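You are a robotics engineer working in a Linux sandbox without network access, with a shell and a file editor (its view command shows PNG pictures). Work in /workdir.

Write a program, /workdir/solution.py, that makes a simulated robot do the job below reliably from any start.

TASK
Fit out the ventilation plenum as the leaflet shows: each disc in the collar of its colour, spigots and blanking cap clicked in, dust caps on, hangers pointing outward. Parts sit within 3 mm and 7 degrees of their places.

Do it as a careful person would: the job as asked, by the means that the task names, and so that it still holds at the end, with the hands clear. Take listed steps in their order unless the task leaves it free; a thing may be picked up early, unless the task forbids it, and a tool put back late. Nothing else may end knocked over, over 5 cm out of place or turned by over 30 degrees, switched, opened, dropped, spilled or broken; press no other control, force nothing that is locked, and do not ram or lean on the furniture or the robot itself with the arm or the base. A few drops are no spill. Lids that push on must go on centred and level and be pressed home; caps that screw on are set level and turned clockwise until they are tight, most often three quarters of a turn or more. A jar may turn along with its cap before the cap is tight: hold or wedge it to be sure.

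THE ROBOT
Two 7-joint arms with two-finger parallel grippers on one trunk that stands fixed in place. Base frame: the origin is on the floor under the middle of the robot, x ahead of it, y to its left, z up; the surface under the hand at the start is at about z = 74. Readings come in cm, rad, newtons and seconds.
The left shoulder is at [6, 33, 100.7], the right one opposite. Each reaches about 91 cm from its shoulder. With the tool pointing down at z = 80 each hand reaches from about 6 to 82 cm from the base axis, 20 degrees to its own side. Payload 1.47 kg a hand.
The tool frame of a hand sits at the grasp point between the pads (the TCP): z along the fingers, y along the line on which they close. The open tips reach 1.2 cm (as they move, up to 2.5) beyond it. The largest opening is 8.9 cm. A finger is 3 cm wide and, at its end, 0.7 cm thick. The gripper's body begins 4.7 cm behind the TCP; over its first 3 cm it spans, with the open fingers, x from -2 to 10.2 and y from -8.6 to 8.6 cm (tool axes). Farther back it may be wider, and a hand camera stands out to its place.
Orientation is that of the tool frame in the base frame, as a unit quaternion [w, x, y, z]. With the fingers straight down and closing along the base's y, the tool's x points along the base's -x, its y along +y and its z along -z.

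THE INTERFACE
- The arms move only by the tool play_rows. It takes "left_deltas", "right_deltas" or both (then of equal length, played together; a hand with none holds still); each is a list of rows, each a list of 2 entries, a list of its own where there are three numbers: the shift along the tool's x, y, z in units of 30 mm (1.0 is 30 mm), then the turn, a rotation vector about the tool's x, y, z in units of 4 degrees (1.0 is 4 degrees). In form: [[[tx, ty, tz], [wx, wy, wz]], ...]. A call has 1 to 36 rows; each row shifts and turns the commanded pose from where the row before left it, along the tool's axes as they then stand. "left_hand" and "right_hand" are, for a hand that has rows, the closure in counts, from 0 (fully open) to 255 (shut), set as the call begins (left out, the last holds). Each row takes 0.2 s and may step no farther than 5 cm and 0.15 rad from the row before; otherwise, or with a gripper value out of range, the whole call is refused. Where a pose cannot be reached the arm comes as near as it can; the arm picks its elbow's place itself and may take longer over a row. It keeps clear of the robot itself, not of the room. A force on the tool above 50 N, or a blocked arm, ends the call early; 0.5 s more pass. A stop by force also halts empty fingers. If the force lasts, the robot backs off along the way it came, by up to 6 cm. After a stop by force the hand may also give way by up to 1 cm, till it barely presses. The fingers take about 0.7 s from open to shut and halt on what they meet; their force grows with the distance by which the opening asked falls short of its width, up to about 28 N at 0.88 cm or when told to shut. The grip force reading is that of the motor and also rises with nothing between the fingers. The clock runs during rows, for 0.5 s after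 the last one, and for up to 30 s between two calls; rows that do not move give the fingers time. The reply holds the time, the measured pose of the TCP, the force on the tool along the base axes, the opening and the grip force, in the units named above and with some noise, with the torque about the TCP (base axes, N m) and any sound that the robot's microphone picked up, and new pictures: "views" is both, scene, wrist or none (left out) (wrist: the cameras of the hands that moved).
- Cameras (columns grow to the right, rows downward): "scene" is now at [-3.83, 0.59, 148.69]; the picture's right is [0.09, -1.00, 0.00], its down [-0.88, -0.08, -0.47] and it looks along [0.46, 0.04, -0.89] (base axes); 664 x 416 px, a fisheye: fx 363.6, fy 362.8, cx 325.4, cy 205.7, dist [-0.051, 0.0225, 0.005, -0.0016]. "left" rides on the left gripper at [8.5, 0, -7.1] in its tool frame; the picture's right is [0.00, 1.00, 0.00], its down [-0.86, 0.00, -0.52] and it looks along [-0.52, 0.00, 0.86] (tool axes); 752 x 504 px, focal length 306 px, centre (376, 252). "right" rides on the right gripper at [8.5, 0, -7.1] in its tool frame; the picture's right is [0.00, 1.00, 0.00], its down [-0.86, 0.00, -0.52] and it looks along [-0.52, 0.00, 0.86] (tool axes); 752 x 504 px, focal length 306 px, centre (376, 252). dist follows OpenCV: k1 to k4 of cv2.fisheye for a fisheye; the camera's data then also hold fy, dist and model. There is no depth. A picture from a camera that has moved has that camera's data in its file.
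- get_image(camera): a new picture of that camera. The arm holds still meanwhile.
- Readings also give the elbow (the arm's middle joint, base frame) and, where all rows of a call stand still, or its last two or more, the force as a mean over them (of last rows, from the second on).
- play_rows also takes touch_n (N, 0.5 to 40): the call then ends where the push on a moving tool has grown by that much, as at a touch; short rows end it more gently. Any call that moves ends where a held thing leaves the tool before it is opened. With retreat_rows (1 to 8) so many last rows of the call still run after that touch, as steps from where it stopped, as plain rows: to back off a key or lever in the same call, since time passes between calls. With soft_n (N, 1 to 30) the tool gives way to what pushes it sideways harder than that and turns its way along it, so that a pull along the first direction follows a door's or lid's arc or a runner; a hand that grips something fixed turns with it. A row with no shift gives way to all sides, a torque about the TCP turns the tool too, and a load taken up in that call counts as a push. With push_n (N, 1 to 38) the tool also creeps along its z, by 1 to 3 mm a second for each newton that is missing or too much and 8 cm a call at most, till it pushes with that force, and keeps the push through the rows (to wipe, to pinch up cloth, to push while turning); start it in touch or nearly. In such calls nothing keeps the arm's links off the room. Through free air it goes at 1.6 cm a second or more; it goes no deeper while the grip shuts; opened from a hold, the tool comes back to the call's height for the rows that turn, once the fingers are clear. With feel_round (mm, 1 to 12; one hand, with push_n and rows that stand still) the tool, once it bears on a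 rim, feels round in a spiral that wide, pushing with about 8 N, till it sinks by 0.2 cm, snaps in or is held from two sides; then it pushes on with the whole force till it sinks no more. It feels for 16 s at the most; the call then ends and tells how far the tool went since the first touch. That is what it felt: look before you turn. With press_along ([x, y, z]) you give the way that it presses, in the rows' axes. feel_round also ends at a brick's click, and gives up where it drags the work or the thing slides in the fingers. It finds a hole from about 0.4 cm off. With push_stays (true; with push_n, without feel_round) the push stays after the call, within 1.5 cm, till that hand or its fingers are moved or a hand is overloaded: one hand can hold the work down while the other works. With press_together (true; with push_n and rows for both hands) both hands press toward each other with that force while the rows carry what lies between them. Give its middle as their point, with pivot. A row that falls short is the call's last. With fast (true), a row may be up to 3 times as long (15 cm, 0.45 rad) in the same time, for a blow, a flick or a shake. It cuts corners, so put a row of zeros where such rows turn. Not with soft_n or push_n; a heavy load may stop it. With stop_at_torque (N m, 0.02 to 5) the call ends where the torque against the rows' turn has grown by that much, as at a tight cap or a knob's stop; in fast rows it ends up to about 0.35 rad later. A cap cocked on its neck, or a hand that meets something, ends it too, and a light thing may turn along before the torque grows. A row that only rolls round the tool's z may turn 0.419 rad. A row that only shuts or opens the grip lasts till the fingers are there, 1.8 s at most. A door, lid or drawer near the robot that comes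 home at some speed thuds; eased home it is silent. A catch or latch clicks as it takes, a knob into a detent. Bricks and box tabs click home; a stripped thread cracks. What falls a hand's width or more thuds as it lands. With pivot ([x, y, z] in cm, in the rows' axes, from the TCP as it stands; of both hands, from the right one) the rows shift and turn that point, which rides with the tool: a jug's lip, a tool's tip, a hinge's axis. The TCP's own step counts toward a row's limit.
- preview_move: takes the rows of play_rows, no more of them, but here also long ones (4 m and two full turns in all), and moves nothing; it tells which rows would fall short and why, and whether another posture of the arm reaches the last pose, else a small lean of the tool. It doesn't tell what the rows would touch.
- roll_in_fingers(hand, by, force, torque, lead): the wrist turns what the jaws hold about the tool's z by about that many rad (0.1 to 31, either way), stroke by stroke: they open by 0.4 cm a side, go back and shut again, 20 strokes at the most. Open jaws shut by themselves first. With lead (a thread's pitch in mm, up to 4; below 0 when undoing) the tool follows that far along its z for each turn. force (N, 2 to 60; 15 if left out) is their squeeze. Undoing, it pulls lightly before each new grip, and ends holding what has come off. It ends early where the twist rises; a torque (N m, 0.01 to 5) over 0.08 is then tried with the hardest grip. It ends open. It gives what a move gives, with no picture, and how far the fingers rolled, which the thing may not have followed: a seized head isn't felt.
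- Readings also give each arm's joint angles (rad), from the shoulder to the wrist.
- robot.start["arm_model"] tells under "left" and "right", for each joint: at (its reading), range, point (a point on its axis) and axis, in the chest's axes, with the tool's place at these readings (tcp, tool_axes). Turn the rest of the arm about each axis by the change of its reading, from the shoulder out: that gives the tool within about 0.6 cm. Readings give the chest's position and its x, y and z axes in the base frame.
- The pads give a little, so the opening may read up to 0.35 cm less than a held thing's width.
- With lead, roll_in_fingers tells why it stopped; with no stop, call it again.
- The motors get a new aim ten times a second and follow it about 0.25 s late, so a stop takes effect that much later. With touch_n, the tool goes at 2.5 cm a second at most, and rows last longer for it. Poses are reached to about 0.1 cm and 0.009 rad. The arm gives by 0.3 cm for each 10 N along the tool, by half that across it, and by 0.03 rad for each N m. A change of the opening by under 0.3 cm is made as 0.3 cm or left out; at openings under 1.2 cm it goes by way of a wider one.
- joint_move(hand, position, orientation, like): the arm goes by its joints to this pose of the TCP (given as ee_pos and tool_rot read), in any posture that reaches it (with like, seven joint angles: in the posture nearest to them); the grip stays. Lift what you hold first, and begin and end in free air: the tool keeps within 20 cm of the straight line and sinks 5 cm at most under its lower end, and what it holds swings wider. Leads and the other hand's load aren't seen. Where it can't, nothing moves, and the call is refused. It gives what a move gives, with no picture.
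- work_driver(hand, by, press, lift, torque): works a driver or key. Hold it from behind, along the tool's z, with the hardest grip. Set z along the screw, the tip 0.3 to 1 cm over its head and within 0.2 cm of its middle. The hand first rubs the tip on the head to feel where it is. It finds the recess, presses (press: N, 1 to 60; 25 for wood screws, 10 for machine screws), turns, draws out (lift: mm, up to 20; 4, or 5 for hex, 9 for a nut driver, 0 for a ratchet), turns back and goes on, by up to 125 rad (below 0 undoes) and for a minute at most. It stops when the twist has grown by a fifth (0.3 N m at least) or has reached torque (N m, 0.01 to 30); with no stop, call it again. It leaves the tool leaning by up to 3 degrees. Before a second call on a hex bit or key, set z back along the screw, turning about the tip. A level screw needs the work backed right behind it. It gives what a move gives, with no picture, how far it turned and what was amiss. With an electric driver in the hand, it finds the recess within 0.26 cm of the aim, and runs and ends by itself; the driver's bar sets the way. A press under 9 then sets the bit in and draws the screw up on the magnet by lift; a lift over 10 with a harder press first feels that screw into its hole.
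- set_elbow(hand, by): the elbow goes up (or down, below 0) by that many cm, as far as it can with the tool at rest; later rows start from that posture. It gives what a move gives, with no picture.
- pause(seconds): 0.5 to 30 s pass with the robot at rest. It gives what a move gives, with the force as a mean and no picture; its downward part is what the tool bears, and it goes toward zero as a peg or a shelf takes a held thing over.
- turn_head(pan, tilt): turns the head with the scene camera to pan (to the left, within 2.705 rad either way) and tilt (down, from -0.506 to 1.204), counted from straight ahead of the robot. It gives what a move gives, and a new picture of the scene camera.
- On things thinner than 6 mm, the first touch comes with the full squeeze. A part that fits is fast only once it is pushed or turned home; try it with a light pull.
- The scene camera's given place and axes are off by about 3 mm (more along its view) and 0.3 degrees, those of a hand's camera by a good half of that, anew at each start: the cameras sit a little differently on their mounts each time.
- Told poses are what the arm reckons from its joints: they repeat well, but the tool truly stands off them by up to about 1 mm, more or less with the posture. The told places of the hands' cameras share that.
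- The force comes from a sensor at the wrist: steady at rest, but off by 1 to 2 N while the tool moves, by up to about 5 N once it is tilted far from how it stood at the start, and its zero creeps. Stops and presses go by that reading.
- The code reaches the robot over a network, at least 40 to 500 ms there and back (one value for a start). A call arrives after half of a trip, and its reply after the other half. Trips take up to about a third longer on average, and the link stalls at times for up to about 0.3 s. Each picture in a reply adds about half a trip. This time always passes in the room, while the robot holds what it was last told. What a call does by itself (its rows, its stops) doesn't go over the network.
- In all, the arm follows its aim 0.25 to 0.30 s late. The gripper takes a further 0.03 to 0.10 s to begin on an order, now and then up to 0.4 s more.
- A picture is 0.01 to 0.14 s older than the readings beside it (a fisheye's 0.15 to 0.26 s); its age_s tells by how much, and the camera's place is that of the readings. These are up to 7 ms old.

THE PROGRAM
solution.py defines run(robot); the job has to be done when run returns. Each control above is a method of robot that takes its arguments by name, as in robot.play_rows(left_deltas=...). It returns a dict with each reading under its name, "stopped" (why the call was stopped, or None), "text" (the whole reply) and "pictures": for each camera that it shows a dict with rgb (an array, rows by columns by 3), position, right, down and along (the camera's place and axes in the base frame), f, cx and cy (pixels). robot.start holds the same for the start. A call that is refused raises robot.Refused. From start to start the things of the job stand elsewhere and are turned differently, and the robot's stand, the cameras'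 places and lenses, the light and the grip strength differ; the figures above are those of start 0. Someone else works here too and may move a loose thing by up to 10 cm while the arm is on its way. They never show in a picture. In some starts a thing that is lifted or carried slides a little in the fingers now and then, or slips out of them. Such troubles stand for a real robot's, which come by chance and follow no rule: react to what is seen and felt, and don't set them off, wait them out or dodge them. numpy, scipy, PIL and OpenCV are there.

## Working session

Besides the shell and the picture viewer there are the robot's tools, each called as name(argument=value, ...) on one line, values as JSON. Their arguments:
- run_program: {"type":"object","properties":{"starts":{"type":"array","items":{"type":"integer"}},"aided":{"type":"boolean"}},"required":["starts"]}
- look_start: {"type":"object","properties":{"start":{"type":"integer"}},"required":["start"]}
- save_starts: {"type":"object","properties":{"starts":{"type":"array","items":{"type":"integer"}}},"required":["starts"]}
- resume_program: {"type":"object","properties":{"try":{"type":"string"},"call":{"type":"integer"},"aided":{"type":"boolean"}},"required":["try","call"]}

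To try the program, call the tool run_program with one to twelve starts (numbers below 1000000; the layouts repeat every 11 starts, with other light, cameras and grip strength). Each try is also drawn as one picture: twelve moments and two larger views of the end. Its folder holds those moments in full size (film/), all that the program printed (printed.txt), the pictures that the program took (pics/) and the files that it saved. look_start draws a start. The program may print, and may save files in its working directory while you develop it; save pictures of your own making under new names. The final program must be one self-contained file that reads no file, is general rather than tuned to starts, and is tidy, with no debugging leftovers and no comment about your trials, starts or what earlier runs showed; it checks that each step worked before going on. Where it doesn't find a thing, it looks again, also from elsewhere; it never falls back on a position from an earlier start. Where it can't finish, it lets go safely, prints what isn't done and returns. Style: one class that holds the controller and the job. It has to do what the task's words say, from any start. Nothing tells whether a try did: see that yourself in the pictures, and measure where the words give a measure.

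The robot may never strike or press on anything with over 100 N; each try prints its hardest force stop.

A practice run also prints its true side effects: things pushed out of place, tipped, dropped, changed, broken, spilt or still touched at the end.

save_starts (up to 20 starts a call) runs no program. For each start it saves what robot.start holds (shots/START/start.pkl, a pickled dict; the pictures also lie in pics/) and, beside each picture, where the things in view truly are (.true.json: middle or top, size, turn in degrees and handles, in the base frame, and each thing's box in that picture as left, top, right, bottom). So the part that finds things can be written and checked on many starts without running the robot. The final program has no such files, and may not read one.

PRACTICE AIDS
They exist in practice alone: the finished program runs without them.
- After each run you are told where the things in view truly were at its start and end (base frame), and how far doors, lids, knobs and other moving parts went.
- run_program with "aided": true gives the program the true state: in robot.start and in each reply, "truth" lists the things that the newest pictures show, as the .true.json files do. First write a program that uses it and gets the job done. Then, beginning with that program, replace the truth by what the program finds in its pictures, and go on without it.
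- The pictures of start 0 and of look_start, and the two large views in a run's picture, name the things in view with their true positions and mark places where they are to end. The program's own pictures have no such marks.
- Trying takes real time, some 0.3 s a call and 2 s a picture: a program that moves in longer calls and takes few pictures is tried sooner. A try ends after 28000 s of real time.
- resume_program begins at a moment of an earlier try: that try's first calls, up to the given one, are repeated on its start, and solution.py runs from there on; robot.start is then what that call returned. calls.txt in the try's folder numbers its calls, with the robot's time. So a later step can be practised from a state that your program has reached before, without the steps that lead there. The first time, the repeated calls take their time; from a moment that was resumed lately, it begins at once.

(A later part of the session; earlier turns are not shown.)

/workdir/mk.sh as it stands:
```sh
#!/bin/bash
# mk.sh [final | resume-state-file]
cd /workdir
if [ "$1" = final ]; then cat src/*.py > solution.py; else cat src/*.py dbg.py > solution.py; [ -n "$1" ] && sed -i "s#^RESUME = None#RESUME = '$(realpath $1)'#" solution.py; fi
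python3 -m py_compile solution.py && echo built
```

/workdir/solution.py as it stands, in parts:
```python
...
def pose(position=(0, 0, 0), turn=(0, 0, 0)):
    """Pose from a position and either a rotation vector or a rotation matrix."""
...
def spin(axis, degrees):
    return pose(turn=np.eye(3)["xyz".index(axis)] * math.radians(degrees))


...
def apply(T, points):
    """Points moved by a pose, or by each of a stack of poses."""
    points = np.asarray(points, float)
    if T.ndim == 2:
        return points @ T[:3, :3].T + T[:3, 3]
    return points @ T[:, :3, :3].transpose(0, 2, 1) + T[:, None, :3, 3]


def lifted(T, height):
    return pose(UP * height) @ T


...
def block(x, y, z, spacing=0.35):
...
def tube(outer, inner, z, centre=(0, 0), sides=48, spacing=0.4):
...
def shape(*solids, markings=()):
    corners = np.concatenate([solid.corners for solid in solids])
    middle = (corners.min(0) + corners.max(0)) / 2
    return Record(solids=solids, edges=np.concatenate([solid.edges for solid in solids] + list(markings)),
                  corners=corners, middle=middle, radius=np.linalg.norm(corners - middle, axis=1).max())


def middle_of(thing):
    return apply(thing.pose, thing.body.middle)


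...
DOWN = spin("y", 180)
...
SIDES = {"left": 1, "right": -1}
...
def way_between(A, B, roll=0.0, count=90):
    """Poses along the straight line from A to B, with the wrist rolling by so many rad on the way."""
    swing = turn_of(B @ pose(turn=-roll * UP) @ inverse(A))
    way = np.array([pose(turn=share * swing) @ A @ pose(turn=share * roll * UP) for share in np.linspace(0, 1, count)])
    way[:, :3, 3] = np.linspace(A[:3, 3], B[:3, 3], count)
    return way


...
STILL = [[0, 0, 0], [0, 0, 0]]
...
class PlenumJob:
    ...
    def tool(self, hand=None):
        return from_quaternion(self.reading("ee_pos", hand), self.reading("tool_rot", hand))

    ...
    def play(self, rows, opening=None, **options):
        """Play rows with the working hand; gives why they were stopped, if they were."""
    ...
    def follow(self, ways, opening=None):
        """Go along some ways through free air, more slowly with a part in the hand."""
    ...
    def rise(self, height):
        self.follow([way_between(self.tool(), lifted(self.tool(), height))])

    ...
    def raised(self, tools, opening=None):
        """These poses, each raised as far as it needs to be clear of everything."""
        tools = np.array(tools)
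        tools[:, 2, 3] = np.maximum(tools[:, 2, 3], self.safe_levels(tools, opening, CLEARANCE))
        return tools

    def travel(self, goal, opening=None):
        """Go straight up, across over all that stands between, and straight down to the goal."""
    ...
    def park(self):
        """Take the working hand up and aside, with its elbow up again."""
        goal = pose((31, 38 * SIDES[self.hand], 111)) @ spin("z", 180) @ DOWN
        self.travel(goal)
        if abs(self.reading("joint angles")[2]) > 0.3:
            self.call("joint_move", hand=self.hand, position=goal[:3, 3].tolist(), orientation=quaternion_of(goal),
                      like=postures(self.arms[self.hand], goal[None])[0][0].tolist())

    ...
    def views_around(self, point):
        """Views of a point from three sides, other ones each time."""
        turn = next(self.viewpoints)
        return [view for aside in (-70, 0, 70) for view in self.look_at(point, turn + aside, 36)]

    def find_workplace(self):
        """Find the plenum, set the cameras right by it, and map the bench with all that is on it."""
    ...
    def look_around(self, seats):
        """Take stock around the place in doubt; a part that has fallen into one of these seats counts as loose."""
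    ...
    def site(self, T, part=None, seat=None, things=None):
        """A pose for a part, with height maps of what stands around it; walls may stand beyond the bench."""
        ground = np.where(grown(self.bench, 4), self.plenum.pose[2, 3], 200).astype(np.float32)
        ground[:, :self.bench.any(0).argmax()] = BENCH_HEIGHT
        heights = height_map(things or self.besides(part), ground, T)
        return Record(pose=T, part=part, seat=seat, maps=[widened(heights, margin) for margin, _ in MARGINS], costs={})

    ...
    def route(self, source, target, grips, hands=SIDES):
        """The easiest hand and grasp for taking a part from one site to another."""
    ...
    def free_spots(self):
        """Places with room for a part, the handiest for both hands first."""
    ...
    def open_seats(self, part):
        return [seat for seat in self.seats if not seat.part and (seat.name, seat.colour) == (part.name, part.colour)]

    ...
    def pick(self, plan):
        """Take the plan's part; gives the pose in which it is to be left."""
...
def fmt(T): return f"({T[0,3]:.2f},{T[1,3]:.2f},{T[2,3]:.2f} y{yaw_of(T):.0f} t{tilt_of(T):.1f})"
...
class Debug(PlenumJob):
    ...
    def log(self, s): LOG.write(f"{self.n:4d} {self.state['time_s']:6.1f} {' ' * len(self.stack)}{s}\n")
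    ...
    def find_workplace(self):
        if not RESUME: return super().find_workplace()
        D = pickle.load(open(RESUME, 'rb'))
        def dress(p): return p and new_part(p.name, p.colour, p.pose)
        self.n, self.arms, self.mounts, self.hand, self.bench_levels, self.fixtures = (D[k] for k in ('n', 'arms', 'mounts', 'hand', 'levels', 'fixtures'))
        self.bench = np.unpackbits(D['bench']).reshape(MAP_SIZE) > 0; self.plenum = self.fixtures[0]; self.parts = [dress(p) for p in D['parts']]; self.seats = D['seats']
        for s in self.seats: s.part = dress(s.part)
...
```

```bash
cd /workdir && awk '$1>=218 && $1<=232' runs/015_start8/log.txt | cut -c1-300; echo; awk '$1>=173 && $1<=190' runs/015_start8/log.txt | cut -c1-300
```

```text
 218  451.1   . get_ camera=left > l [53.82 -5.99 93.13] F[0.1, 0.0, -1.4] w6.91 
 218  451.1   sits(grey spigot (53.69,-5.87,81.89 y-90 t0.0), [1])
 218  451.1    fit (53.69,-5.87,81.89 y-90 t0.0) -> (53.72,-5.91,81.97 y-90 t0.2) sup 0.66
 218  451.1   = sits: True cpu 0.0
 218  451.1   TRUE err [-0.11  0.13 -0.01] yaw -3.9 tilt 0.0/0 col 0.94
 218  451.1  plan([1])
 218  451.1  = plan: plan(0.5 left grey spigot (74.60,12.75,74.03 y-0 t0.0) -> (61.96,2.62,81.89 y15 t0.0) seat w5.6 lean 10) cpu 0.1
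 218  451.1  pick(plan(0.5 left grey spigot (74.60,12.75,74.03 y-0 t0.0) -> (61.96,2.62,81.89 y15 t0.0) seat w5.6 lean 10))
 219  454.4   . play left=[6] left_hand=57 > l [74.15 13.2  88.14] F[0.2, -0.1, -0.7] w6.91 q[ 0.2  0.8  0.1  1.1 -0.   1.1 -0.5] e[ 31.  28. 117.] 
 219  454.4   locate(grey spigot (74.60,12.75,74.03 y-0 t0.0))
 220  454.4    . get_ camera=left > l [74.15 13.2  88.14] F[0.2, -0.1, -0.7] w6.91 
 220  454.4    fit (74.60,12.75,74.03 y-0 t0.0) -> (74.63,12.71,73.98 y0 t1.3) sup 0.70
 220  454.4    fit (74.57,12.73,73.99 y-4 t0.0) -> (74.55,12.73,74.00 y-4 t0.0) sup 0.64
 220  454.4   TRUE err [-0.15  0.13 -0.  ] yaw 5.3 tilt 0.0/0
 221  457.4   . play left=[4] > l [74.54 12.93 82.96] F[0.1, 0.0, -0.5] w6.91 q[ 0.2  0.9  0.2  1.1 -0.   1.  -0.6] e[ 32.  28. 115.] 
 222  460.4   . play left=[11] touch_n=6 > l [74.49 12.7  78.05] F[0.4, 0.1, -0.3] w6.91 
 223  462.3   . play left=[1] left_hand=254 > l [74.46 12.71 78.14] F[-0.1, 0.0, 2.1] w5.56 
 223  462.3  = pick: (61.96,2.62,81.89 y15 t0.0) cpu 0.3
 223  462.3  insert(grey spigot (61.96,2.62,81.89 y90 t0.0), (61.96,2.62,81.89 y15 t0.0))
 223  462.3   line_up((61.96,2.62,81.89 y15 t0.0), 10)
 224  465.5    . play left=[12] > l [61.93  2.68 90.96] F[0.1, -0.3, -0.6] w5.56 q[ 0.4  0.5  0.1  1.6 -0.1  0.9  0. ] e[ 23.  25. 124.] 
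 225  465.5    . get_ camera=left > l [61.93  2.68 90.96] F[0.1, -0.3, -0.6] w5.56 
 225  465.5    prior SLIDE err [-0.03  0.15 -0.08] yaw 6.1 tilt 0.2/0
 225  465.5    measure_held(rec, 10)
 225  465.5     fit (61.98,2.64,86.82 y15 t0.2) -> (61.97,2.63,86.82 y15 t0.5) sup 0.60
 225  465.5    in_hand [-0.67  0.01  4.09] TRUE err [-0.05  0.14 -0.08] yaw 6.1 tilt 0.5/0
 225  465.5    fit (57.49,-5.87,73.99 y0 t0.0) -> (57.49,-5.90,73.99 y0 t0.0) sup 0.79
 225  465.5   = line_up: (61.94,2.61,86.03 y-30 t170.4) cpu 0.3
 225  465.5   enter((61.94,2.61,86.03 y-30 t170.4))
 226  467.5    . play left=[3] > l [61.95  2.62 89.25] F[-0.1, 0.1, -0.7] w5.56 q[ 0.4  0.5  0.1  1.6 -0.1  0.9  0. ] e[ 23.  25. 124.] 
 227  470.2    . play left=[8] touch_n=4 > l [62.02  2.65 86.14] F[-0.2, 0.2, 0.4] w5.56 stopped in row 8 (left hand): the force on the tool changed by as much as was asked; the commanded pose now lies on the row's line, as far along as th
 227  470.2   = enter: True cpu 0.1
 227  470.2   press_home()
 228  472.2    . play left=[6] push_n=36 > l [62.19  2.57 85.67] F[-13.6, 8.2, 32.7] w5.56 
 229  473.6    . play left=[4] touch_n=36 > l [62.15  2.57 85.59] F[-2.6, 0.9, 3.0] w5.56 heard: snap | stopped in row 4 (left hand): the force on the tool passed its limit at 54 N (the readings are from after the stop); the commanded pose is now the mea
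 229  473.6   = press_home: True cpu 0.0
 229  473.6   let_go((61.96,2.62,81.89 y15 t0.0))
 230  475.2    . play left=[1] left_hand=57 > l [62.15  2.57 85.58] F[0.0, -0.1, -0.3] w6.89 
 231  476.7    . play left=[3] > l [62.1   2.69 95.47] F[0.1, 0.5, -0.9] w6.89 q[ 0.4  0.4  0.1  1.5 -0.1  1.   0. ] e[ 22.  26. 125.] 
 231  476.7   = let_go: grey spigot (61.96,2.62,81.89 y15 t0.0) cpu 0.0
 232  476.7   . get_ camera=left > l [62.1   2.69 95.47] F[0.1, 0.5, -0.9] w6.89 
 232  476.7   sits(grey spigot (61.96,2.62,81.89 y15 t0.0), [1])
 232  476.7    fit (61.96,2.62,81.89 y15 t0.0) -> (61.97,2.62,81.92 y15 t0.2) sup 0.69
 232  476.7   = sits: True cpu 0.0
 232  476.7   TRUE err [-0.04  0.12 -0.01] yaw -6.9 tilt 0.0/0 col 0.97
 232  476.7 = do_step: None cpu 6.2
 232  476.7 do_step(dust cap)
 232  476.7  plan([5])
 232  476.7  = plan: plan(0.3 left red dust cap (64.23,25.95,74.02 y-2 t0.0) -> (53.69,-5.87,86.09 y-90 t0.0) seat w0.8 lean 0) cpu 0.3
 232  476.7  pick(plan(0.3 left red dust cap (64.23,25.95,74.02 y-2 t0.0) -> (53.69,-5.87,86.09 y-90 t0.0) seat w0.8 lean 0))

 173  364.4   . get_ camera=left > l [53.73  2.53 93.23] F[0.1, -0.2, -0.7] w6.89 
 173  364.4   sits(grey spigot (53.68,2.61,81.89 y15 t0.0), [1])
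 173  364.4    fit (53.68,2.61,81.89 y15 t0.0) -> (53.68,2.61,81.96 y15 t0.4) sup 0.69
 173  364.4   = sits: True cpu 0.0
 173  364.4   TRUE err [-0.02  0.11 -0.01] yaw -4.9 tilt 0.0/0 col 0.77
 173  364.4  plan([4])
 173  364.4  = plan: plan(0.4 right grey spigot (54.35,-43.48,74.05 y-1 t0.0) -> (53.70,-14.35,81.89 y-15 t0.0) seat w5.6 lean 0) cpu 0.5
 173  364.4  pick(plan(0.4 right grey spigot (54.35,-43.48,74.05 y-1 t0.0) -> (53.70,-14.35,81.89 y-15 t0.0) seat w5.6 lean 0))
 173  364.4   park()
 174  368.1    . play left=[9] > l [ 30.83  37.83 111.14] F[-0.2, -0.1, -0.4] w6.89 q[ 0.3 -0.8 -0.3  2.2 -0.2  1.7  0.1] e[-10.  40. 125.] 
 175  370.7   . play right=[9] right_hand=57 > r [ 54.3  -43.49  87.84] F[0.0, -0.3, -0.3] w6.91 q[ 0.3  0.2 -0.5  2.1  0.1  0.9 -0.3] e[ 17. -32. 128.] 
 175  370.7   locate(grey spigot (54.35,-43.48,74.05 y-1 t0.0))
 176  370.7    . get_ camera=right > r [ 54.3  -43.49  87.84] F[0.0, -0.3, -0.3] w6.91 
 176  370.7    fit (54.35,-43.48,74.05 y-1 t0.0) -> (54.44,-43.49,74.01 y-2 t1.1) sup 0.68
 176  370.7    fit (54.39,-43.48,73.99 y-6 t0.0) -> (54.37,-43.47,74.00 y-6 t0.0) sup 0.64
 176  370.7   TRUE err [  0.67 -45.97  -7.9 ] yaw 4.1 tilt 0.0/0
 177  372.8   . play right=[4] > r [ 54.46 -43.52  82.88] F[0.0, -0.5, -0.1] w6.91 q[ 0.3  0.3 -0.6  2.1  0.2  0.8 -0.3] e[ 20. -31. 127.] 
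 178  376.0   . play right=[12] touch_n=6 > r [ 54.33 -43.42  77.76] F[-0.1, -0.3, -0.7] w6.91 
 179  377.9   . play right=[1] right_hand=254 > r [ 54.34 -43.42  77.8 ] F[-0.2, 0.0, -0.5] w5.56 
 179  377.9  = pick: (53.70,-14.35,81.89 y-15 t0.0) cpu 0.3
 179  377.9  insert(grey spigot (53.70,-14.35,81.89 y90 t0.0), (53.70,-14.35,81.89 y-15 t0.0))
 179  377.9   line_up((53.70,-14.35,81.89 y-15 t0.0), 10)
 180  382.0    . play right=[16] > r [ 53.63 -14.36  90.69] F[-0.1, -0.5, -0.8] w5.56 q[ 0.7  0.2 -0.3  2.   0.1  1.   0.6] e[ 16. -28. 128.] 
 181  382.0    . get_ camera=right > r [ 53.63 -14.36  90.69] F[-0.1, -0.5, -0.8] w5.56 
 181  382.0    prior SLIDE err [ -0.03 -16.87   4.99] yaw -4.9 tilt 0.2/0
 181  382.0    measure_held(rec, 10)
 181  382.0     fit (53.68,-14.36,86.89 y-15 t0.2) -> (53.69,-14.35,86.88 y-15 t0.3) sup 0.72
 181  382.0    in_hand [ 0.05 -0.01  3.81] TRUE err [ -0.   -16.86   4.98] yaw -5.0 tilt 0.3/0
 181  382.0    fit (57.49,-5.87,73.99 y0 t0.0) -> (57.51,-5.89,73.99 y0 t0.0) sup 0.80
 181  382.0   = line_up: (53.65,-14.37,85.70 y-15 t179.6) cpu 0.2
 181  382.0   enter((53.65,-14.37,85.70 y-15 t179.6))
 182  383.9    . play right=[3] > r [ 53.65 -14.43  88.83] F[0.0, -0.1, -0.9] w5.56 q[ 0.7  0.2 -0.4  2.   0.1  0.9  0.6] e[ 16. -27. 128.] 
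 183  386.3    . play right=[8] touch_n=4 > r [ 53.67 -14.34  86.26] F[-0.5, -1.5, -0.6] w5.56 stopped in row 8 (right hand): the force on the tool changed by as much as was asked; the commanded pose now lies on the row's line, as far along as t
 184  387.6    . play right=[2] touch_n=8 > r [ 53.69 -14.34  86.28] F[-0.8, -0.7, 0.0] w5.56 stopped in row 2 (right hand): the force on the tool changed by as much as was asked; the commanded pose now lies on the row's line, as far along as t
 185  390.4    . play right=[6] push_n=10 feel_round=5 > r [ 53.61 -14.4   85.78] F[-0.2, -0.7, 0.6] w5.56 the right tool went since the first touch: [-0.08, -0.03, -0.49] | stopped in row 6 (right hand): it sank and bears again, or is held from two sides; the commanded pose is now the measured one
 186  391.7    . play right=[1] touch_n=6 > r [ 53.64 -14.4   85.78] F[-0.4, -0.8, 0.1] w5.56 stopped in row 1 (right hand): the force on the tool changed by as much as was asked; the commanded pose now lies on the row's line, as far along as t
 186  391.7   = enter: True cpu 0.1
 186  391.7   press_home()
 187  393.7    . play right=[6] push_n=36 > r [ 53.71 -14.47  85.49] F[-18.8, -7.4, 36.6] w5.56 heard: snap
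 187  393.7   = press_home: True cpu 0.0
 187  393.7   let_go((53.70,-14.35,81.89 y-15 t0.0))
 188  395.7    . play right=[1] right_hand=57 > r [ 53.71 -14.48  85.48] F[-0.2, -0.4, -0.6] w6.89 
 189  397.1    . play right=[3] > r [ 53.68 -14.41  93.54] F[-0.3, -0.2, -1.1] w6.89 q[ 0.7  0.2 -0.4  1.9  0.1  1.   0.6] e[ 15. -28. 129.] 
 189  397.1   = let_go: grey spigot (53.70,-14.35,81.89 y-15 t0.0) cpu 0.0
 190  397.1   . get_ camera=right > r [ 53.68 -14.41  93.54] F[-0.3, -0.2, -1.1] w6.89 
 190  397.1   sits(grey spigot (53.70,-14.35,81.89 y-15 t0.0), [1])
 190  397.1    fit (53.70,-14.35,81.89 y-15 t0.0) -> (53.70,-14.37,81.88 y-15 t0.3) sup 0.67
 190  397.1   = sits: True cpu 0.0
 190  397.1   TRUE err [ -0.   -16.85  -0.01] yaw -4.9 tilt 0.0/0 col 0.73
 190  397.1  plan([3])
 190  397.1  = plan: plan(0.5 right grey spigot (77.51,-32.19,74.01 y2 t0.0) -> (61.98,-14.34,81.89 y30 t0.0) seat w5.6 lean 10) cpu 0.4
 190  397.1  pick(plan(0.5 right grey spigot (77.51,-32.19,74.01 y2 t0.0) -> (61.98,-14.34,81.89 y30 t0.0) seat w5.6 lean 10))
```

```bash
cd /workdir && python sm.py runs/015_start0 runs/015_start1 runs/015_start2
```

```text
== runs/015_start0

31 r grey hanger c1.9 (65,-18)  L34 s.72 s.58 E[-2,0,0]y-1.0t67.9/71 s.48 H[0,0,-1]y0.3t0.6/3 s.42 FEEL[-0.14, -0.22, -3.61] s.45 E[1,3,0]y0.1t0.0/2
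48 l grey hanger c5.9 (58,-0) VIA L11 s.70 s.60 E[0,-3,-2]y1.7t74.0/71
59 l grey hanger c1.8 (46,-12)  L34 s.62 s.61 E[3,3,-1]y0.1t71.3/71 prior[0.4,-0.1,-3.9] s.53 H[1,0,-3]y0.0t0.3/0 s.83 s.53 E[0,0,0]y0.1
73 r orange disc c0.5 (58,-28)  L0 s.76 s.77 E[0,2,0]y-0.5 !! pick: RuntimeError('the fingers missed the part') look_around([5])
87 r orange disc c0.2 (65,-27)  L0 s.75 s.75 E[-1,0,0]y0.3 s.23 H[0,0,0]y-0.1t0.3/0 s.44 FEEL[-0.1, -0.04, -0.74] s.61 E[1,1,0]y-0.9
103 r blue disc c0.5 (24,17)  L0 s.80 s.81 E[-1,0,0]y0.4 s.42 H[0,-2,0]y0.0t0.2/1 s.65 FEEL[-0.1, -0.04, -1.05] s.69 E[0,1,0]y1.1
119 l purple disc c0.6 (68,53)  L0 s.76 s.74 E[0,1,0]y-0.0 s.32 H[0,1,0]y0.3t0.5/1 s.83 s.72 E[0,1,0]y0.1
133 l yellow disc c0.7 (58,15)  L10 s.79 s.79 E[0,2,0]y0.0 s.37 H[1,1,1]y0.2t0.3/1 s.83 s.68 E[1,2,0]y0.1
146 l green disc c2.5 (41,-5)  L20 s.75 s.73 E[1,0,0]y0.2 s.26 H[0,0,0]y0.1t0.1/1 s.72 s.76 E[0,1,0]y0.1
159 l black blanking cap c0.3 (47,46)  L0 s.65 s.67 E[-1,1,0]y1.3 s.54 H[0,0,-1]y0.3t0.1/0 s.81 P! s.68 E[1,2,0]y0.1
172 l grey spigot c0.3 (65,41)  L0 s.69 s.67 E[0,1,-1] s.57 H[0,1,0]t0.2/0 s.80 P! s.68 E[0,2,0]
185 l grey spigot c0.8 (48,35)  L0 s.71 s.69 E[-1,2,0] s.59 H[0,0,-1]t0.2/0 s.76 P! s.70 E[0,2,0]
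198 l grey spigot c0.9 (34,-20)  L0 s.74 s.72 s.47 s.73 P! s.69
211 l grey spigot c0.8 (59,28)  L0 s.69 s.66 E[-1,2,0] s.45 H[1,-1,-1]t0.3/0 s.77 P! s.68 E[0,2,0]
224 r grey spigot c1.0 (37,-32)  L0 s.72 s.72 s.58 s.52 FEEL[-0.06, -0.11, -0.57] P! s.44
241 l red dust cap c0.6 (32,-7)  L0 s.76 s.76 E[0,1,0]y-0.2 s.53 H[0,1,0]y0.3t0.2/0 s.81 s.78 E[0,2,-1]y0.1
255 l red dust cap c0.6 (48,61)  L0 s.76 s.76 E[0,1,0]y2.2 s.55 H[0,1,0]y0.5t0.1/0 s.85 s.75 E[0,2,-1]y0.1
268 r red dust cap c0.6 (47,-29)  L0 s.76 s.78 E[0,1,0]y0.6 s.51 H[0,-1,0]y0.2t0.2/0 s.63 FEEL[-0.08, -0.11, -0.92] s.72 E[1,1,-1]y0.1
285 r red dust cap c1.2 (28,4)  L0 s.77 s.76 E[1,-2,0]y0.4 s.32 H[1,-1,-1]y0.2t0.5/0 s.69 s.73 E[1,1,-1]y0.1
298 l red dust cap c1.3 (32,51)  L0 s.76 s.75 E[-1,2,0]y1.0 s.59 H[0,2,0]y0.4t0.3/0 s.85 s.78 E[0,2,-1]y0.1
== runs/015_start1

32 drag(drag(9.7 right (71.84,-16.13,74.27 y106 t71.3) -> (78.15,-19.02,74.27 y126 t71.3))) s.68 s.63 E[2,-2,0]y-0.6t71.3/71 look_around([2])
47 l grey hanger c3.0 (61,-30)  L34 s.67 s.65 E[4,-1,0]y0.3t71.3/71 s.55 H[1,0,1]y0.4t0.5/0 s.83 s.52 E[1,-2,1]y0.0t0.0/2
62 r grey hanger c4.2 (78,-20) VIA L29 s.67 E[5,-7,10]y71.0t87.6/71
72 r grey hanger c1.0 (51,-23)  L34 s.61 s.56 E[1,4,0]y-0.0t71.3/71 prior[0.4,2.2,-2.7] s.48 H[0,-1,-3]y0.1t0.3/1 s.29 s.49 E[1,1,1]y0.0t0.0/2
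87 r orange disc c0.4 (73,-24)  L0 s.75 s.75 E[1,1,0]y-0.3 s.34 H[0,1,0]y-0.1t0.3/0 s.84 s.68 E[0,0,1]y0.0
100 r green disc c0.1 (50,-57)  L0 s.81 s.77 E[2,0,0]y0.3 s.38 H[0,1,-1]y-0.1 s.77 s.70 E[0,0,1]y0.0
113 l purple disc c0.5 (54,41)  L0 s.80 s.74 E[1,0,0]y0.1 s.46 H[1,0,1]y-0.8t0.4/0 s.86 s.72 E[0,1,1]y-1.0
128 l yellow disc c0.6 (77,19)  L10 s.80 s.80 E[1,0,0]y-0.1 s.62 H[0,0,0]y0.0t0.3/0 s.84 s.74 E[0,1,1]y0.0
142 l blue disc c1.0 (61,26)  L10 s.80 s.80 E[1,0,0]y0.1 s.62 H[1,0,1]y0.6t0.2/0 s.79 s.69 E[0,0,1]y0.0
155 l black blanking cap c0.8 (66,37)  L0 s.68 s.68 E[1,-1,0]y1.4 s.65 H[0,0,0]y0.3t0.2/0 s.80 P! s.71 E[0,0,1]y0.0
168 l grey spigot c0.2 (47,27)  L0 s.72 s.74 E[1,0,0] s.72 H[1,0,0]t0.3/0 s.84 P! s.71 E[0,0,1]
181 l grey spigot c0.1 (42,4)  L0 s.74 s.69 E[0,0,0] s.71 H[1,0,0]t0.3/1 s.79 P! s.68 E[1,0,1]
194 r grey spigot c0.4 (50,-49)  L0 s.73 s.69 E[1,-1,0] s.68 s.79 P! s.73
208 l grey spigot c1.0 (74,4)  L10 s.75 s.67 E[0,0,0] s.63 H[1,0,0]t0.4/0 s.79 P! s.76 E[1,0,1]
222 r grey spigot c1.5 (81,-44)  L10 s.74 s.65 s.53 s.82 P! s.74
236 r red dust cap c0.3 (56,-38)  L0 s.78 s.80 E[2,0,1]y-0.6 s.65 H[0,1,0]y-0.1t0.2/0 s.83 s.76 E[0,0,0]y0.0
249 r red dust cap c0.4 (42,-6)  L0 s.79 s.79 E[1,1,1]y0.4 s.67 H[1,0,0]y-0.2t0.2/0 s.80 s.76 E[0,0,0]y0.0
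262 l red dust cap c0.7 (69,18)  L0 s.78 s.79 E[0,0,1]y0.8 s.55 H[0,0,1]y0.2t0.2/0 s.82 s.76 E[0,0,0]y0.0
276 l red dust cap c0.9 (48,15)  L0 s.75 s.75 E[0,0,1]y0.7 s.57 H[1,0,1]y-0.1t0.3/0 s.83 s.75 E[0,0,0]y0.0
291 r red dust cap c1.1 (42,-35)  L0 s.80 s.80 E[0,-1,1]y0.1 s.68 H[1,1,0]y0.1t0.4/0 s.84 s.77 E[0,0,0]y0.0
== runs/015_start2

33 drag(drag(9.3 right (69.03,-15.40,74.62 y91 t74.5) -> (73.03,-15.40,74.62 y91 t74.5))) s.65 s.48 E[-1,-3,0]y-1.2t71.2/71 look_around([2])
48 drag(drag(15.9 right (58.46,-22.46,74.22 y42 t71.3) -> (58.92,-26.83,74.22 y82 t71.3))) s.67 s.59 E[-3,-2,-1]y-0.1t71.3/71 look_around([2])
63 drag(drag(9.7 right (58.62,-26.73,74.22 y74 t71.3) -> (56.62,-32.73,74.22 y74 t71.3))) s.64 s.59 E[-1,-3,-1]y0.4t71.3/71 look_around([2])
76 r grey hanger c5.0 (57,-33) VIA L4 s.80 s.80 E[-1,-3,-1]y0.4t71.3/71
85 r grey hanger c1.4 (48,15)  L34 s.65 s.63 E[2,0,0]y-0.1t71.3/71 s.47 H[1,1,-2]y-0.2t0.3/1 s.82 s.47 E[0,0,0]y0.0
98 r grey hanger c10.9 (72,-16) VIA L1 s.39 !! locate: RuntimeError('the part is not where it was') !! pick: RuntimeError('the part is not where it was') look_around([1])
107 r grey hanger c6.8 (72,-16) VIA L4 s.77 s.77 E[-1,-3,0]y-0.4t71.3/71
118 l grey hanger c1.9 (48,-17)  L34 s.63 s.63 E[3,0,-1]y-0.4t71.3/71 prior[-1.0,-2.3,-4.3] s.48 H[-1,-2,-4]y1.0t0.5/1 s.71 s.60 E[0,-2,0]y0.0
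132 l yellow disc c0.4 (69,34)  L0 s.78 s.77 E[0,-2,0]y-0.2 s.44 H[-1,-1,0]y-0.3t0.1/0 s.89 s.76 E[-2,-1,0]y0.0
147 l purple disc c0.4 (50,20)  L0 s.78 s.74 E[0,-1,0]y-0.5 s.41 H[-1,-1,0]y-0.6t0.2/0 s.85 s.73 E[-1,0,0]y-2.0
160 r green disc c0.8 (56,-42)  L0 s.80 s.80 E[0,-1,0]y0.1 s.49 H[0,0,0]y0.1t0.6/1 s.82 s.74 E[-1,-1,0]y0.0
174 r orange disc c0.4 (75,-20)  L10 s.73 s.74 E[0,-1,0]y0.3 s.48 H[0,1,1]y-0.9 s.84 s.61 E[-2,0,0]y-1.0
187 l blue disc c1.5 (64,19)  L10 s.75 s.71 E[0,0,0]y0.3 s.40 H[-1,-1,1]y-0.2t0.1/0 s.78 s.68 E[-1,0,0]y0.0
201 l black blanking cap c1.1 (80,34)  L10 s.57 s.64 E[0,-2,0]y3.1 s.46 H[-2,-2,-1]y0.0t0.6/1 s.84 P? s.65 E[-1,0,0]y0.0
214 l grey spigot c0.3 (51,39)  L0 s.72 s.69 E[1,-2,0] s.69 H[0,-2,-1]t0.2/0 s.75 P! s.67 E[0,-1,0]
227 l grey spigot c0.0 (42,6)  L0 s.71 s.66 E[-1,0,0] prior[-0.4,-0.8,5.7] s.55 H[1,0,5]t2.8/1 s.74 FEEL[-0.02, 0.11, -0.08] prior[0.4,-0.7,4.4] s.66 H[-2,-1,-2]t0.5/1 s.73 P! s.73 E[0,-1,0]
247 l grey spigot c0.3 (75,23)  L0 s.73 s.72 E[-1,-1,0] s.73 H[0,-2,0]t0.3/0 s.85 P! s.70 E[-1,0,0]
260 r grey spigot c0.4 (66,-41)  L0 s.71 s.70 s.73 s.86 P! s.71
274 r grey spigot c1.7 (53,-22)  L10 s.67 s.69 s.59 s.81 P! s.70
287 r red dust cap c0.2 (49,-32)  L0 s.77 s.76 E[0,-1,0]y-0.8 s.67 H[0,-1,1]y0.6t0.1/0 s.86 s.72 E[-1,-1,0]y0.0
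300 r red dust cap c0.4 (45,-45)  L0 s.79 s.78 E[1,-1,0]y1.3 s.66 H[1,-1,-1]y-0.1 s.83 FEEL[-0.09, -0.26, 0.02] prior[0.4,-1.6,6.4] s.67 H[0,-2,-1]y-0.2t0.2/1 s.82 s.71 E[-1,-1,0]y0.0
320 l red dust cap c1.0 (73,12)  L0 s.76 s.78 E[-2,-1,0]y0.2 s.60 H[0,-1,-1]y0.2t0.4/1 s.81 s.76 E[-1,-1,0]y0.0
335 l red dust cap c1.0 (40,24)  L0 s.79 s.79 E[0,-1,0]y-1.4 s.56 H[0,-1,0]y0.0t0.2/1 s.83 s.76 E[-1,-1,0]y0.0
348 r red dust cap c4.5 (45,-5)  L20 s.72 s.70 E[2,-1,0]y0.1 s.58 H[0,-2,0]y0.0t0.2/0 s.80 s.76 E[-1,-1,0]y0.0
```

```bash
cd /workdir && cp -r src src_v3 && cat > exp_drop.py <<'EOF'

# ======== experiment: let parts go on purpose, to collect pictures of tumbled parts
def drops(self):
    self.find_workplace()
    rng = np.random.default_rng(int(abs(self.plenum.pose[1, 3]) * 10))
    ghosts = []
    for name in ('hanger', 'disc', 'blanking cap', 'spigot', 'dust cap'):
        for _ in range(7):
            loose = [p for p in self.parts if p.name == name]
            if not loose: break
            try:
                if self.doubt is not None: self.look_around([])
                loose = [p for p in self.parts if p.name == name]
                if not loose: break
                part = loose[0]; source = self.site(part.pose, part)
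                plan = self.route(source, source, part.kind.grips)
                if plan.cost == np.inf:
                    self.parts = [p for p in self.parts if p is not part]; self.fixtures.append(part); continue
                self.pick(plan); self.rise(8)
            except self.setbacks as x:
                print('setback', x); continue
            mode = rng.choice(['bench', 'bench', 'bench', 'plenum', 'rack' if len(self.fixtures) > 2 else 'plenum'])
            side = SIDES[self.hand]
            if mode == 'bench':
                spots = [s for s in itertools.islice(self.free_spots(), 25) if s[1] * side > -5 and s[0] > 40] or list(itertools.islice(self.free_spots(), 3))
                p = spots[rng.integers(len(spots))].copy(); angle = rng.choice([75, 95, 110])
            elif mode == 'plenum': p = apply(self.plenum.pose, (rng.uniform(-9, 9), rng.uniform(-3, 14) * side, 0)); angle = 0
            else: p = apply(self.fixtures[2].pose, (rng.uniform(-4, 4), rng.uniform(-8, 8), 0)); angle = 0
            inward = self.arms[self.hand].points[0] - p
            heading = math.degrees(math.atan2(-inward[1], -inward[0]))
            T = pose((p[0], p[1], 87)) @ spin('z', heading) @ spin('y', -angle) @ spin('z', 180) @ DOWN
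            try:
                U = self.raised([pose((p[0], p[1], 90)) @ spin('z', heading + 180) @ DOWN])[0]
                self.travel(U)
                T = self.raised([T])[0]
                if angle: self.follow([way_between(self.tool(), lifted(T, 5))]); self.follow([way_between(self.tool(), T)])
                self.log(f'DROP {name} {part.colour} {mode} angle {angle} at {p} tool {fmt(self.tool())}')
                held, self.held = self.held, None
                self.play([STILL] * 4, 8.8); self.rise(8)
                if angle: self.follow([way_between(self.tool(), lifted(U, 10))])
            except self.setbacks as x:
                print('setback', x); self.held = None
            if mode != 'bench': self.fixtures.append(Record(body=shape(block((-5, 5), (-5, 5), (0, 14.5 if mode == 'plenum' else 9))), pose=pose(p)))
            self.stack.append(f'DROPPED {name}|{part.colour}|{mode}|{p[0]:.1f}|{p[1]:.1f}')
            try: self.views_around(np.r_[p[:2], 74])
            except self.setbacks as x: print('setback', x)
            self.stack.pop()
            ts = [t for t in self.truth or [] if name in t['name'] and np.hypot(*(np.array(t['centre'][:2]) - p[:2])) < 14 and (name != 'disc' or part.colour in t['name'])]
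            self.log('LANDED ' + '; '.join(f"{t['name']} {t['centre']} y{t['yaw']} t{t['tilt']}" for t in ts))
            if mode != 'bench': self.fixtures.pop()
            for t in ts:
                if all(np.linalg.norm(middle_of(q) - t['centre']) > 2.5 for q in self.parts):
                    self.fixtures.append(Record(body=shape(tube(3.6, 0, (-3, 3.3))), pose=pose(t['centre'])))
            self.doubt = None
            self.seats.remove(self.open_seats(part)[0])
    self.park()
Debug.run = drops
EOF
./mk.sh && cat exp_drop.py >> solution.py && python -m py_compile solution.py && echo ok
```

```text
built
ok
```

run_program(starts=[4,5,6], aided=true)

```text
start 4: the program ran to its end; ended at 666 s after 316 calls; force stops 0; side effects: none; picture: runs/016_start4/film.png
truly, at the start (base frame, cm): green restrictor disc middle [32.7, -8.5, 75.1], turned -67.0 degrees; red dust cap middle [29.8, 6.6, 75.6], turned -136.0 degrees; blue restrictor disc middle [63.8, 20.3, 75.1], turned -116.0 degrees; red dust cap middle [44.4, -16.5, 75.6], turned 161.0 degrees; yellow restrictor disc middle [55.9, 29.4, 75.1], turned -88.0 degrees; red dust cap middle [41.3, 29.3, 75.6], turned -105.0 degrees; purple restrictor disc middle [71.1, 39.8, 75.1], turned -153.0 degrees; red dust cap middle [49.3, 48.9, 75.6], turned -20.0 degrees; orange restrictor disc middle [64.6, 11.3, 75.1], turned -164.0 degrees; red dust cap middle [35.3, -33.1, 75.6], turned -5.0 degrees; hanger bracket middle [67.1, -27.6, 74.2], turned 127.0 degrees; hanger bracket middle [36.1, -22.7, 74.2], turned 80.0 degrees; duct spigot middle [44.9, 39.2, 76.7], turned 47.0 degrees; black blanking cap middle [35.5, 57.3, 75.6], turned -95.0 degrees; duct spigot middle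 [34.5, 44.0, 76.7], turned 179.0 degrees; duct spigot middle [31.5, 17.8, 76.7], turned 50.0 degrees
truly, at the end (base frame, cm): green restrictor disc middle [32.9, -7.9, 75.1], turned -37.0 degrees; red dust cap middle [43.3, -26.6, 75.6], turned 27.0 degrees; blue restrictor disc middle [47.1, -8.1, 75.2], turned 46.0 degrees; red dust cap middle [37.6, -12.8, 75.6], turned 118.0 degrees; yellow restrictor disc middle [43.7, 0.5, 82.6], turned -92.0 degrees; red dust cap middle [43.4, -15.7, 75.6], turned 168.0 degrees; purple restrictor disc middle [89.0, 50.6, 75.2], turned 154.0 degrees; red dust cap middle [48.4, -22.6, 75.6], turned -89.0 degrees; orange restrictor disc middle [69.1, 33.6, 75.1], turned -134.0 degrees; red dust cap middle [77.0, -25.9, 75.6], turned -7.0 degrees; hanger bracket middle [64.5, -50.1, 75.5], turned -14.0 degrees; hanger bracket middle [50.9, 4.6, 83.8], turned -90.0 degrees; duct spigot middle [72.7, 43.6, 76.7], turned -26.0 degrees; black blanking cap middle [65.2, 24.4, 75.6], turned -162.0 degrees; duct spigot middle [68.2, 5.5, 77.0], turned 16.0 degrees; duct spigot middle [37.0, -27.5, 76.9], turned 44.0 degrees
setback stopped in row 3 (left hand): the arm was blocked (forearm on something outside); the commanded pose is now the measured one
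setback it found no way there; nothing moved
setback it found no way there; nothing moved
setback it found no way there; nothing moved
setback stopped in row 3 (left hand): the arm was blocked; the commanded pose is now the measured one
setback the part is not where it was
setback stopped in row 3 (right hand): the arm was blocked (hand on something outside); the commanded pose is now the measured one
t 665.6 calls 313 cpu 37 MB 150

start 5: the program ran to its end; ended at 622 s after 323 calls; force stops 0; side effects: vp hanger0 on the floor; picture: runs/016_start5/film.png
truly, at the start (base frame, cm): green restrictor disc middle [57.1, -27.5, 75.1], turned -21.0 degrees; red dust cap middle [41.8, 17.5, 75.6], turned -3.0 degrees; blue restrictor disc middle [46.0, 44.2, 75.1], turned -35.0 degrees; red dust cap middle [56.1, -12.5, 75.6], turned -28.0 degrees; yellow restrictor disc middle [70.7, 30.1, 75.1], turned -123.0 degrees; red dust cap middle [44.8, 26.2, 75.6], turned 77.0 degrees; purple restrictor disc middle [69.6, 51.6, 75.1], turned -112.0 degrees; red dust cap middle [57.6, 30.8, 75.6], turned 166.0 degrees; orange restrictor disc middle [77.2, -13.5, 75.1], turned 125.0 degrees; red dust cap middle [47.2, -43.8, 75.6], turned 2.0 degrees; hanger bracket middle [66.3, -28.4, 74.5], turned -41.0 degrees; hanger bracket middle [47.6, -29.2, 74.2], turned -132.0 degrees; duct spigot middle [44.6, 58.7, 76.7], turned -150.0 degrees; black blanking cap middle [56.4, 39.9, 75.6], turned -30.0 degrees; duct spigot middle [59.3, 61.0, 76.7], turned -2.0 degrees; duct spigot middle [74.2, 20.2, 76.7], turned 172.0 degrees
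truly, at the end (base frame, cm): 
setback the fingers missed the part
setback stopped in row 3 (left hand): the arm was blocked; the commanded pose is now the measured one
setback it found no way there; nothing moved
setback it found no way there; nothing moved
setback it found no way there; nothing moved
setback it found no way there; nothing moved
setback it found no way there; nothing moved
t 621.5 calls 318 cpu 37 MB 150

start 6: the program ran to its end; ended at 628 s after 342 calls; force stops 0; side effects: vp spigot3 on the floor; picture: runs/016_start6/film.png
truly, at the start (base frame, cm): green restrictor disc middle [53.2, -27.4, 75.1], turned -81.0 degrees; red dust cap middle [66.0, 5.8, 75.6], turned 0.0 degrees; blue restrictor disc middle [60.0, 25.7, 75.1], turned -124.0 degrees; red dust cap middle [42.0, -23.4, 75.6], turned -178.0 degrees; yellow restrictor disc middle [72.4, 47.5, 75.1], turned -167.0 degrees; red dust cap middle [45.1, 24.3, 75.6], turned 114.0 degrees; purple restrictor disc middle [46.6, 36.3, 75.1], turned 20.0 degrees; red dust cap middle [59.5, 38.2, 75.6], turned 103.0 degrees; orange restrictor disc middle [38.0, -11.4, 75.1], turned 88.0 degrees; red dust cap middle [52.9, -35.7, 75.6], turned -60.0 degrees; hanger bracket middle [55.5, -14.7, 74.5], turned -1.0 degrees; hanger bracket middle [43.2, -18.4, 74.9], turned 94.0 degrees; duct spigot middle [68.7, 17.6, 76.7], turned -11.0 degrees; black blanking cap middle [42.0, 46.1, 75.6], turned 105.0 degrees; duct spigot middle [73.6, 29.9, 76.7], turned -152.0 degrees; duct spigot middle [35.1, 1.3, 76.7], turned -60.0 degrees
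truly, at the end (base frame, cm): green restrictor disc middle [47.0, -33.6, 75.2], turned 80.0 degrees; red dust cap middle [67.2, -31.6, 75.6], turned -67.0 degrees; blue restrictor disc middle [57.1, 4.1, 80.7], turned 26.0 degrees; red dust cap middle [58.0, -37.1, 75.6], turned -40.0 degrees; yellow restrictor disc middle [75.2, -14.8, 75.1], turned 14.0 degrees; red dust cap middle [50.4, -17.5, 75.7], turned 36.0 degrees; purple restrictor disc middle [74.1, 38.8, 75.1], turned 18.0 degrees; red dust cap middle [52.2, 47.5, 75.6], turned -97.0 degrees; orange restrictor disc middle [69.6, 11.7, 75.2], turned -124.0 degrees; red dust cap middle [74.1, -9.4, 75.6], turned 17.0 degrees; hanger bracket middle [55.3, -14.2, 74.2], turned 27.0 degrees; duct spigot middle [78.2, 55.1, 76.7], turned 12.0 degrees; black blanking cap middle [56.0, 27.0, 75.6], turned -6.0 degrees; duct spigot middle [55.3, -22.2, 76.7], turned -3.0 degrees; duct spigot middle [-32.6, 23.3, 3.0], turned -173.0 degrees; duct spigot middle [70.2, -0.2, 77.0], turned -30.0 degrees
setback the part is not where it was
setback the part is not where it was
setback it found no way there; nothing moved
t 627.6 calls 341 cpu 45 MB 150
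```

```bash
cd /workdir && for s in 4 5 6; do echo == $s; grep -E 'DROP |LANDED' runs/016_start$s/log.txt | cut -c1-200; done
```

```text
== 4
  39   95.3 DROP hanger grey plenum angle 0 at [50.76  3.19 74.03] tool (50.89,3.19,91.48 y39 t179.7)
  47  107.6 LANDED hanger bracket [50.9, 4.6, 83.8] y-91.0 t90
  58  135.4 DROP hanger grey bench angle 95 at [ 62.   -33.    74.03] tool (62.05,-33.00,90.20 y177 t84.8)
  67  151.8 LANDED 
  84  189.6 LANDED orange restrictor disc [69.1, 33.6, 75.1] y-134.0 t0
  93  211.1 DROP disc purple bench angle 110 at [59.   41.   74.03] tool (59.05,41.07,97.98 y-171 t70.1)
 102  225.2 LANDED 
 114  257.6 DROP disc yellow plenum angle 0 at [45.97  6.01 74.03] tool (45.88,6.03,92.16 y-34 t179.9)
 122  269.2 LANDED yellow restrictor disc [43.7, 0.5, 82.6] y-92.0 t0
 129  286.1 DROP disc blue rack angle 0 at [ 53.23 -12.07  74.  ] tool (53.25,-12.09,89.82 y-43 t179.5)
 137  299.0 LANDED blue restrictor disc [47.2, -11.9, 75.1] y55.0 t136
 153  334.0 LANDED black blanking cap [65.2, 24.4, 75.6] y-162.0 t0
 161  355.1 DROP spigot grey plenum angle 0 at [50.88  7.35 74.03] tool (50.91,7.38,92.87 y42 t179.8)
 169  366.6 LANDED 
 178  391.9 DROP spigot grey plenum angle 0 at [39.62 -3.54 74.03] tool (39.66,-3.53,91.75 y41 t179.7)
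 186  404.3 LANDED 
 194  424.6 DROP spigot grey rack angle 0 at [ 53.15 -20.44  74.  ] tool (52.74,-19.71,90.03 y-48 t179.7)
 202  437.2 LANDED duct spigot [41.9, -23.4, 77.0] y-135.0 t94
 209  457.2 DROP spigot grey rack angle 0 at [ 56.64 -10.97  74.  ] tool (56.75,-10.93,89.75 y-41 t179.8)
 217  468.7 LANDED 
 226  491.1 DROP spigot grey bench angle 95 at [59.   42.   74.03] tool (59.05,42.01,90.24 y-169 t84.9)
 235  507.1 LANDED duct spigot [72.7, 43.6, 76.7] y-26.0 t0
 253  544.5 DROP dust cap red rack angle 0 at [ 52.52 -14.82  74.  ] tool (52.56,-14.81,89.82 y-46 t179.8)
 261  556.3 LANDED red dust cap [44.4, -16.2, 75.6] y164.0 t0
 270  579.7 DROP dust cap red rack angle 0 at [ 52.44 -22.45  74.  ] tool (52.49,-22.35,90.03 y13 t179.7)
 278  592.3 LANDED red dust cap [43.3, -26.7, 75.6] y26.0 t144; red dust cap [44.4, -16.2, 75.6] y164.0 t0
 294  625.6 LANDED red dust cap [77.0, -25.9, 75.6] y-7.0 t0
 303  647.7 DROP dust cap red rack angle 0 at [ 53.05 -15.86  74.  ] tool (53.26,-15.85,89.78 y-46 t179.9)
 311  659.9 LANDED red dust cap [43.4, -15.7, 75.6] y168.0 t0; red dust cap [48.4, -22.6, 75.6] y-89.0 t144
== 5
  42   92.6 DROP hanger grey bench angle 110 at [43.   -7.   73.99] tool (42.99,-7.05,97.99 y-145 t69.8)
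  51  105.7 LANDED 
  73  159.0 DROP hanger grey plenum angle 0 at [61.    0.17 73.99] tool (61.10,0.22,90.11 y31 t179.8)
  81  170.3 LANDED hanger bracket [61.3, 0.5, 82.3] y-112.0 t80
  90  190.6 DROP disc orange bench angle 95 at [ 43.   -36.    73.99] tool (43.06,-35.85,94.52 y-4 t101.2)
  99  204.1 LANDED orange restrictor disc [45.6, -35.7, 75.1] y72.0 t0
 110  228.8 DROP disc purple bench angle 75 at [65.   37.   73.99] tool (65.08,36.94,87.05 y5 t105.0)
 119  241.7 LANDED purple restrictor disc [72.2, 37.1, 75.1] y-98.0 t0
 126  256.8 DROP disc yellow plenum angle 0 at [52.33  6.91 73.99] tool (52.41,6.75,89.93 y-29 t179.6)
 134  268.7 LANDED yellow restrictor disc [51.5, 5.5, 83.6] y128.0 t26
 150  298.1 LANDED blue restrictor disc [74.0, 27.5, 75.2] y-132.0 t137
 160  318.2 DROP disc green bench angle 75 at [ 63.   -31.    73.99] tool (63.11,-30.96,87.02 y2 t105.3)
 169  332.5 LANDED green restrictor disc [71.2, -30.9, 75.1] y-10.0 t0
 177  349.9 DROP blanking cap black plenum angle 0 at [52.41 20.47 73.99] tool (52.40,20.32,89.93 y-15 t179.7)
 185  361.2 LANDED black blanking cap [50.9, 26.7, 75.6] y5.0 t0
 192  377.6 DROP spigot grey plenum angle 0 at [65.03 15.23 73.99] tool (65.14,15.19,89.98 y-17 t179.8)
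 200  388.5 LANDED duct spigot [71.3, 17.3, 77.5] y-140.0 t59; duct spigot [75.3, 21.5, 76.7] y-177.0 t0
 209  411.0 DROP spigot grey bench angle 110 at [47.   45.   73.99] tool (47.09,44.88,98.10 y-163 t69.9)
 218  423.9 LANDED 
 230  454.5 DROP spigot grey bench angle 75 at [ 54.   -26.    73.99] tool (54.02,-26.01,86.97 y8 t104.8)
 239  468.2 LANDED 
 248  489.4 DROP spigot grey bench angle 110 at [ 50.   -23.    73.99] tool (49.98,-22.95,98.05 y-166 t70.1)
 257  502.5 LANDED 
 270  533.3 DROP dust cap red rack angle 0 at [ 69.61 -22.7   73.97] tool (69.73,-22.71,90.00 y9 t179.7)
 278  544.0 LANDED 
 289  567.5 DROP dust cap red bench angle 110 at [46.   38.   73.99] tool (46.19,38.03,100.97 y18 t90.3)
 298  581.6 LANDED red dust cap [45.7, 39.6, 75.6] y-164.0 t144; red dust cap [43.6, 27.0, 75.6] y91.0 t0; red dust cap [57.6, 30.8, 75.6] y166.0 t0
 308  604.0 DROP dust cap red bench angle 95 at [58.   43.   73.99] tool (58.05,43.03,90.24 y-167 t84.9)
 317  618.7 LANDED 
== 6
  40   89.7 DROP hanger grey bench angle 75 at [69.   38.   74.04] tool (68.98,38.06,87.05 y5 t104.9)
  49  102.2 LANDED 
  57  118.2 DROP disc orange plenum angle 0 at [60.53  6.04 74.04] tool (60.53,6.10,89.83 y36 t179.8)
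  65  128.0 LANDED orange restrictor disc [69.6, 11.7, 75.2] y-124.0 t137
  76  152.6 DROP disc purple bench angle 75 at [69.   38.   74.04] tool (69.08,38.01,86.95 y5 t104.8)
  85  165.2 LANDED purple restrictor disc [74.1, 38.8, 75.1] y18.0 t0
  92  179.8 DROP disc yellow rack angle 0 at [ 61.09 -25.04  74.09] tool (59.69,-13.54,90.03 y-35 t179.8)
  96  184.6 LANDED 
 103  198.3 DROP disc blue plenum angle 0 at [56.72  2.96 74.04] tool (56.77,2.94,89.93 y-31 t179.9)
 111  207.9 LANDED blue restrictor disc [57.1, 4.1, 80.7] y26.0 t180
 120  225.1 DROP disc green plenum angle 0 at [45.53 -3.78 74.04] tool (45.63,-3.67,89.91 y36 t179.9)
 128  235.4 LANDED 
 138  256.5 DROP blanking cap black bench angle 95 at [57.   27.   74.04] tool (57.04,26.97,90.08 y173 t85.1)
 147  270.0 LANDED black blanking cap [56.0, 27.0, 75.6] y-6.0 t180
 158  299.7 DROP spigot grey bench angle 75 at [ 57.   -45.    74.04] tool (57.01,-44.93,86.96 y-13 t104.7)
 167  311.3 LANDED 
 174  325.3 DROP spigot grey plenum angle 0 at [57.55 -6.5  74.04] tool (57.64,-6.51,90.05 y27 t179.8)
 182  335.5 LANDED 
 201  371.4 DROP spigot grey bench angle 75 at [41.   35.   74.04] tool (41.05,35.04,92.15 y2 t105.4)
 210  383.4 LANDED 
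 217  399.2 DROP spigot grey rack angle 0 at [ 60.24 -21.98  74.09] tool (57.48,-16.27,89.97 y-37 t179.3)
 223  406.4 LANDED duct spigot [55.4, -21.7, 76.7] y-4.0 t0
 241  440.6 DROP spigot grey bench angle 95 at [49.   44.   74.04] tool (48.97,44.03,90.32 y-162 t84.9)
 250  453.6 LANDED 
 259  480.2 DROP dust cap red rack angle 0 at [ 60.73 -24.69  74.09] tool (56.19,-17.10,90.09 y-32 t179.8)
 265  488.1 LANDED red dust cap [50.4, -17.5, 75.7] y36.0 t140; red dust cap [52.9, -35.7, 75.6] y-60.0 t0
 275  508.7 DROP dust cap red bench angle 75 at [ 69.   -10.    74.04] tool (69.03,-9.91,86.94 y20 t104.9)
 284  521.4 LANDED red dust cap [74.1, -9.4, 75.6] y17.0 t0
 295  545.9 DROP dust cap red bench angle 95 at [46.   43.   74.04] tool (46.11,43.02,90.28 y-166 t84.9)
 304  557.4 LANDED red dust cap [52.2, 47.5, 75.6] y-97.0 t0
 316  587.0 DROP dust cap red bench angle 95 at [ 61.   -40.    74.04] tool (61.07,-40.04,90.31 y169 t84.8)
 325  600.7 LANDED red dust cap [58.0, -37.1, 75.6] y-40.0 t144
 332  615.2 DROP dust cap red rack angle 0 at [ 59.71 -25.11  74.09] tool (59.71,-25.18,89.76 y8 t179.5)
 340  625.2 LANDED red dust cap [67.2, -31.6, 75.6] y-67.0 t144; red dust cap [58.0, -37.1, 75.6] y-40.0 t144; red dust cap [50.4, -17.5, 75.7] y36.0 t140
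```

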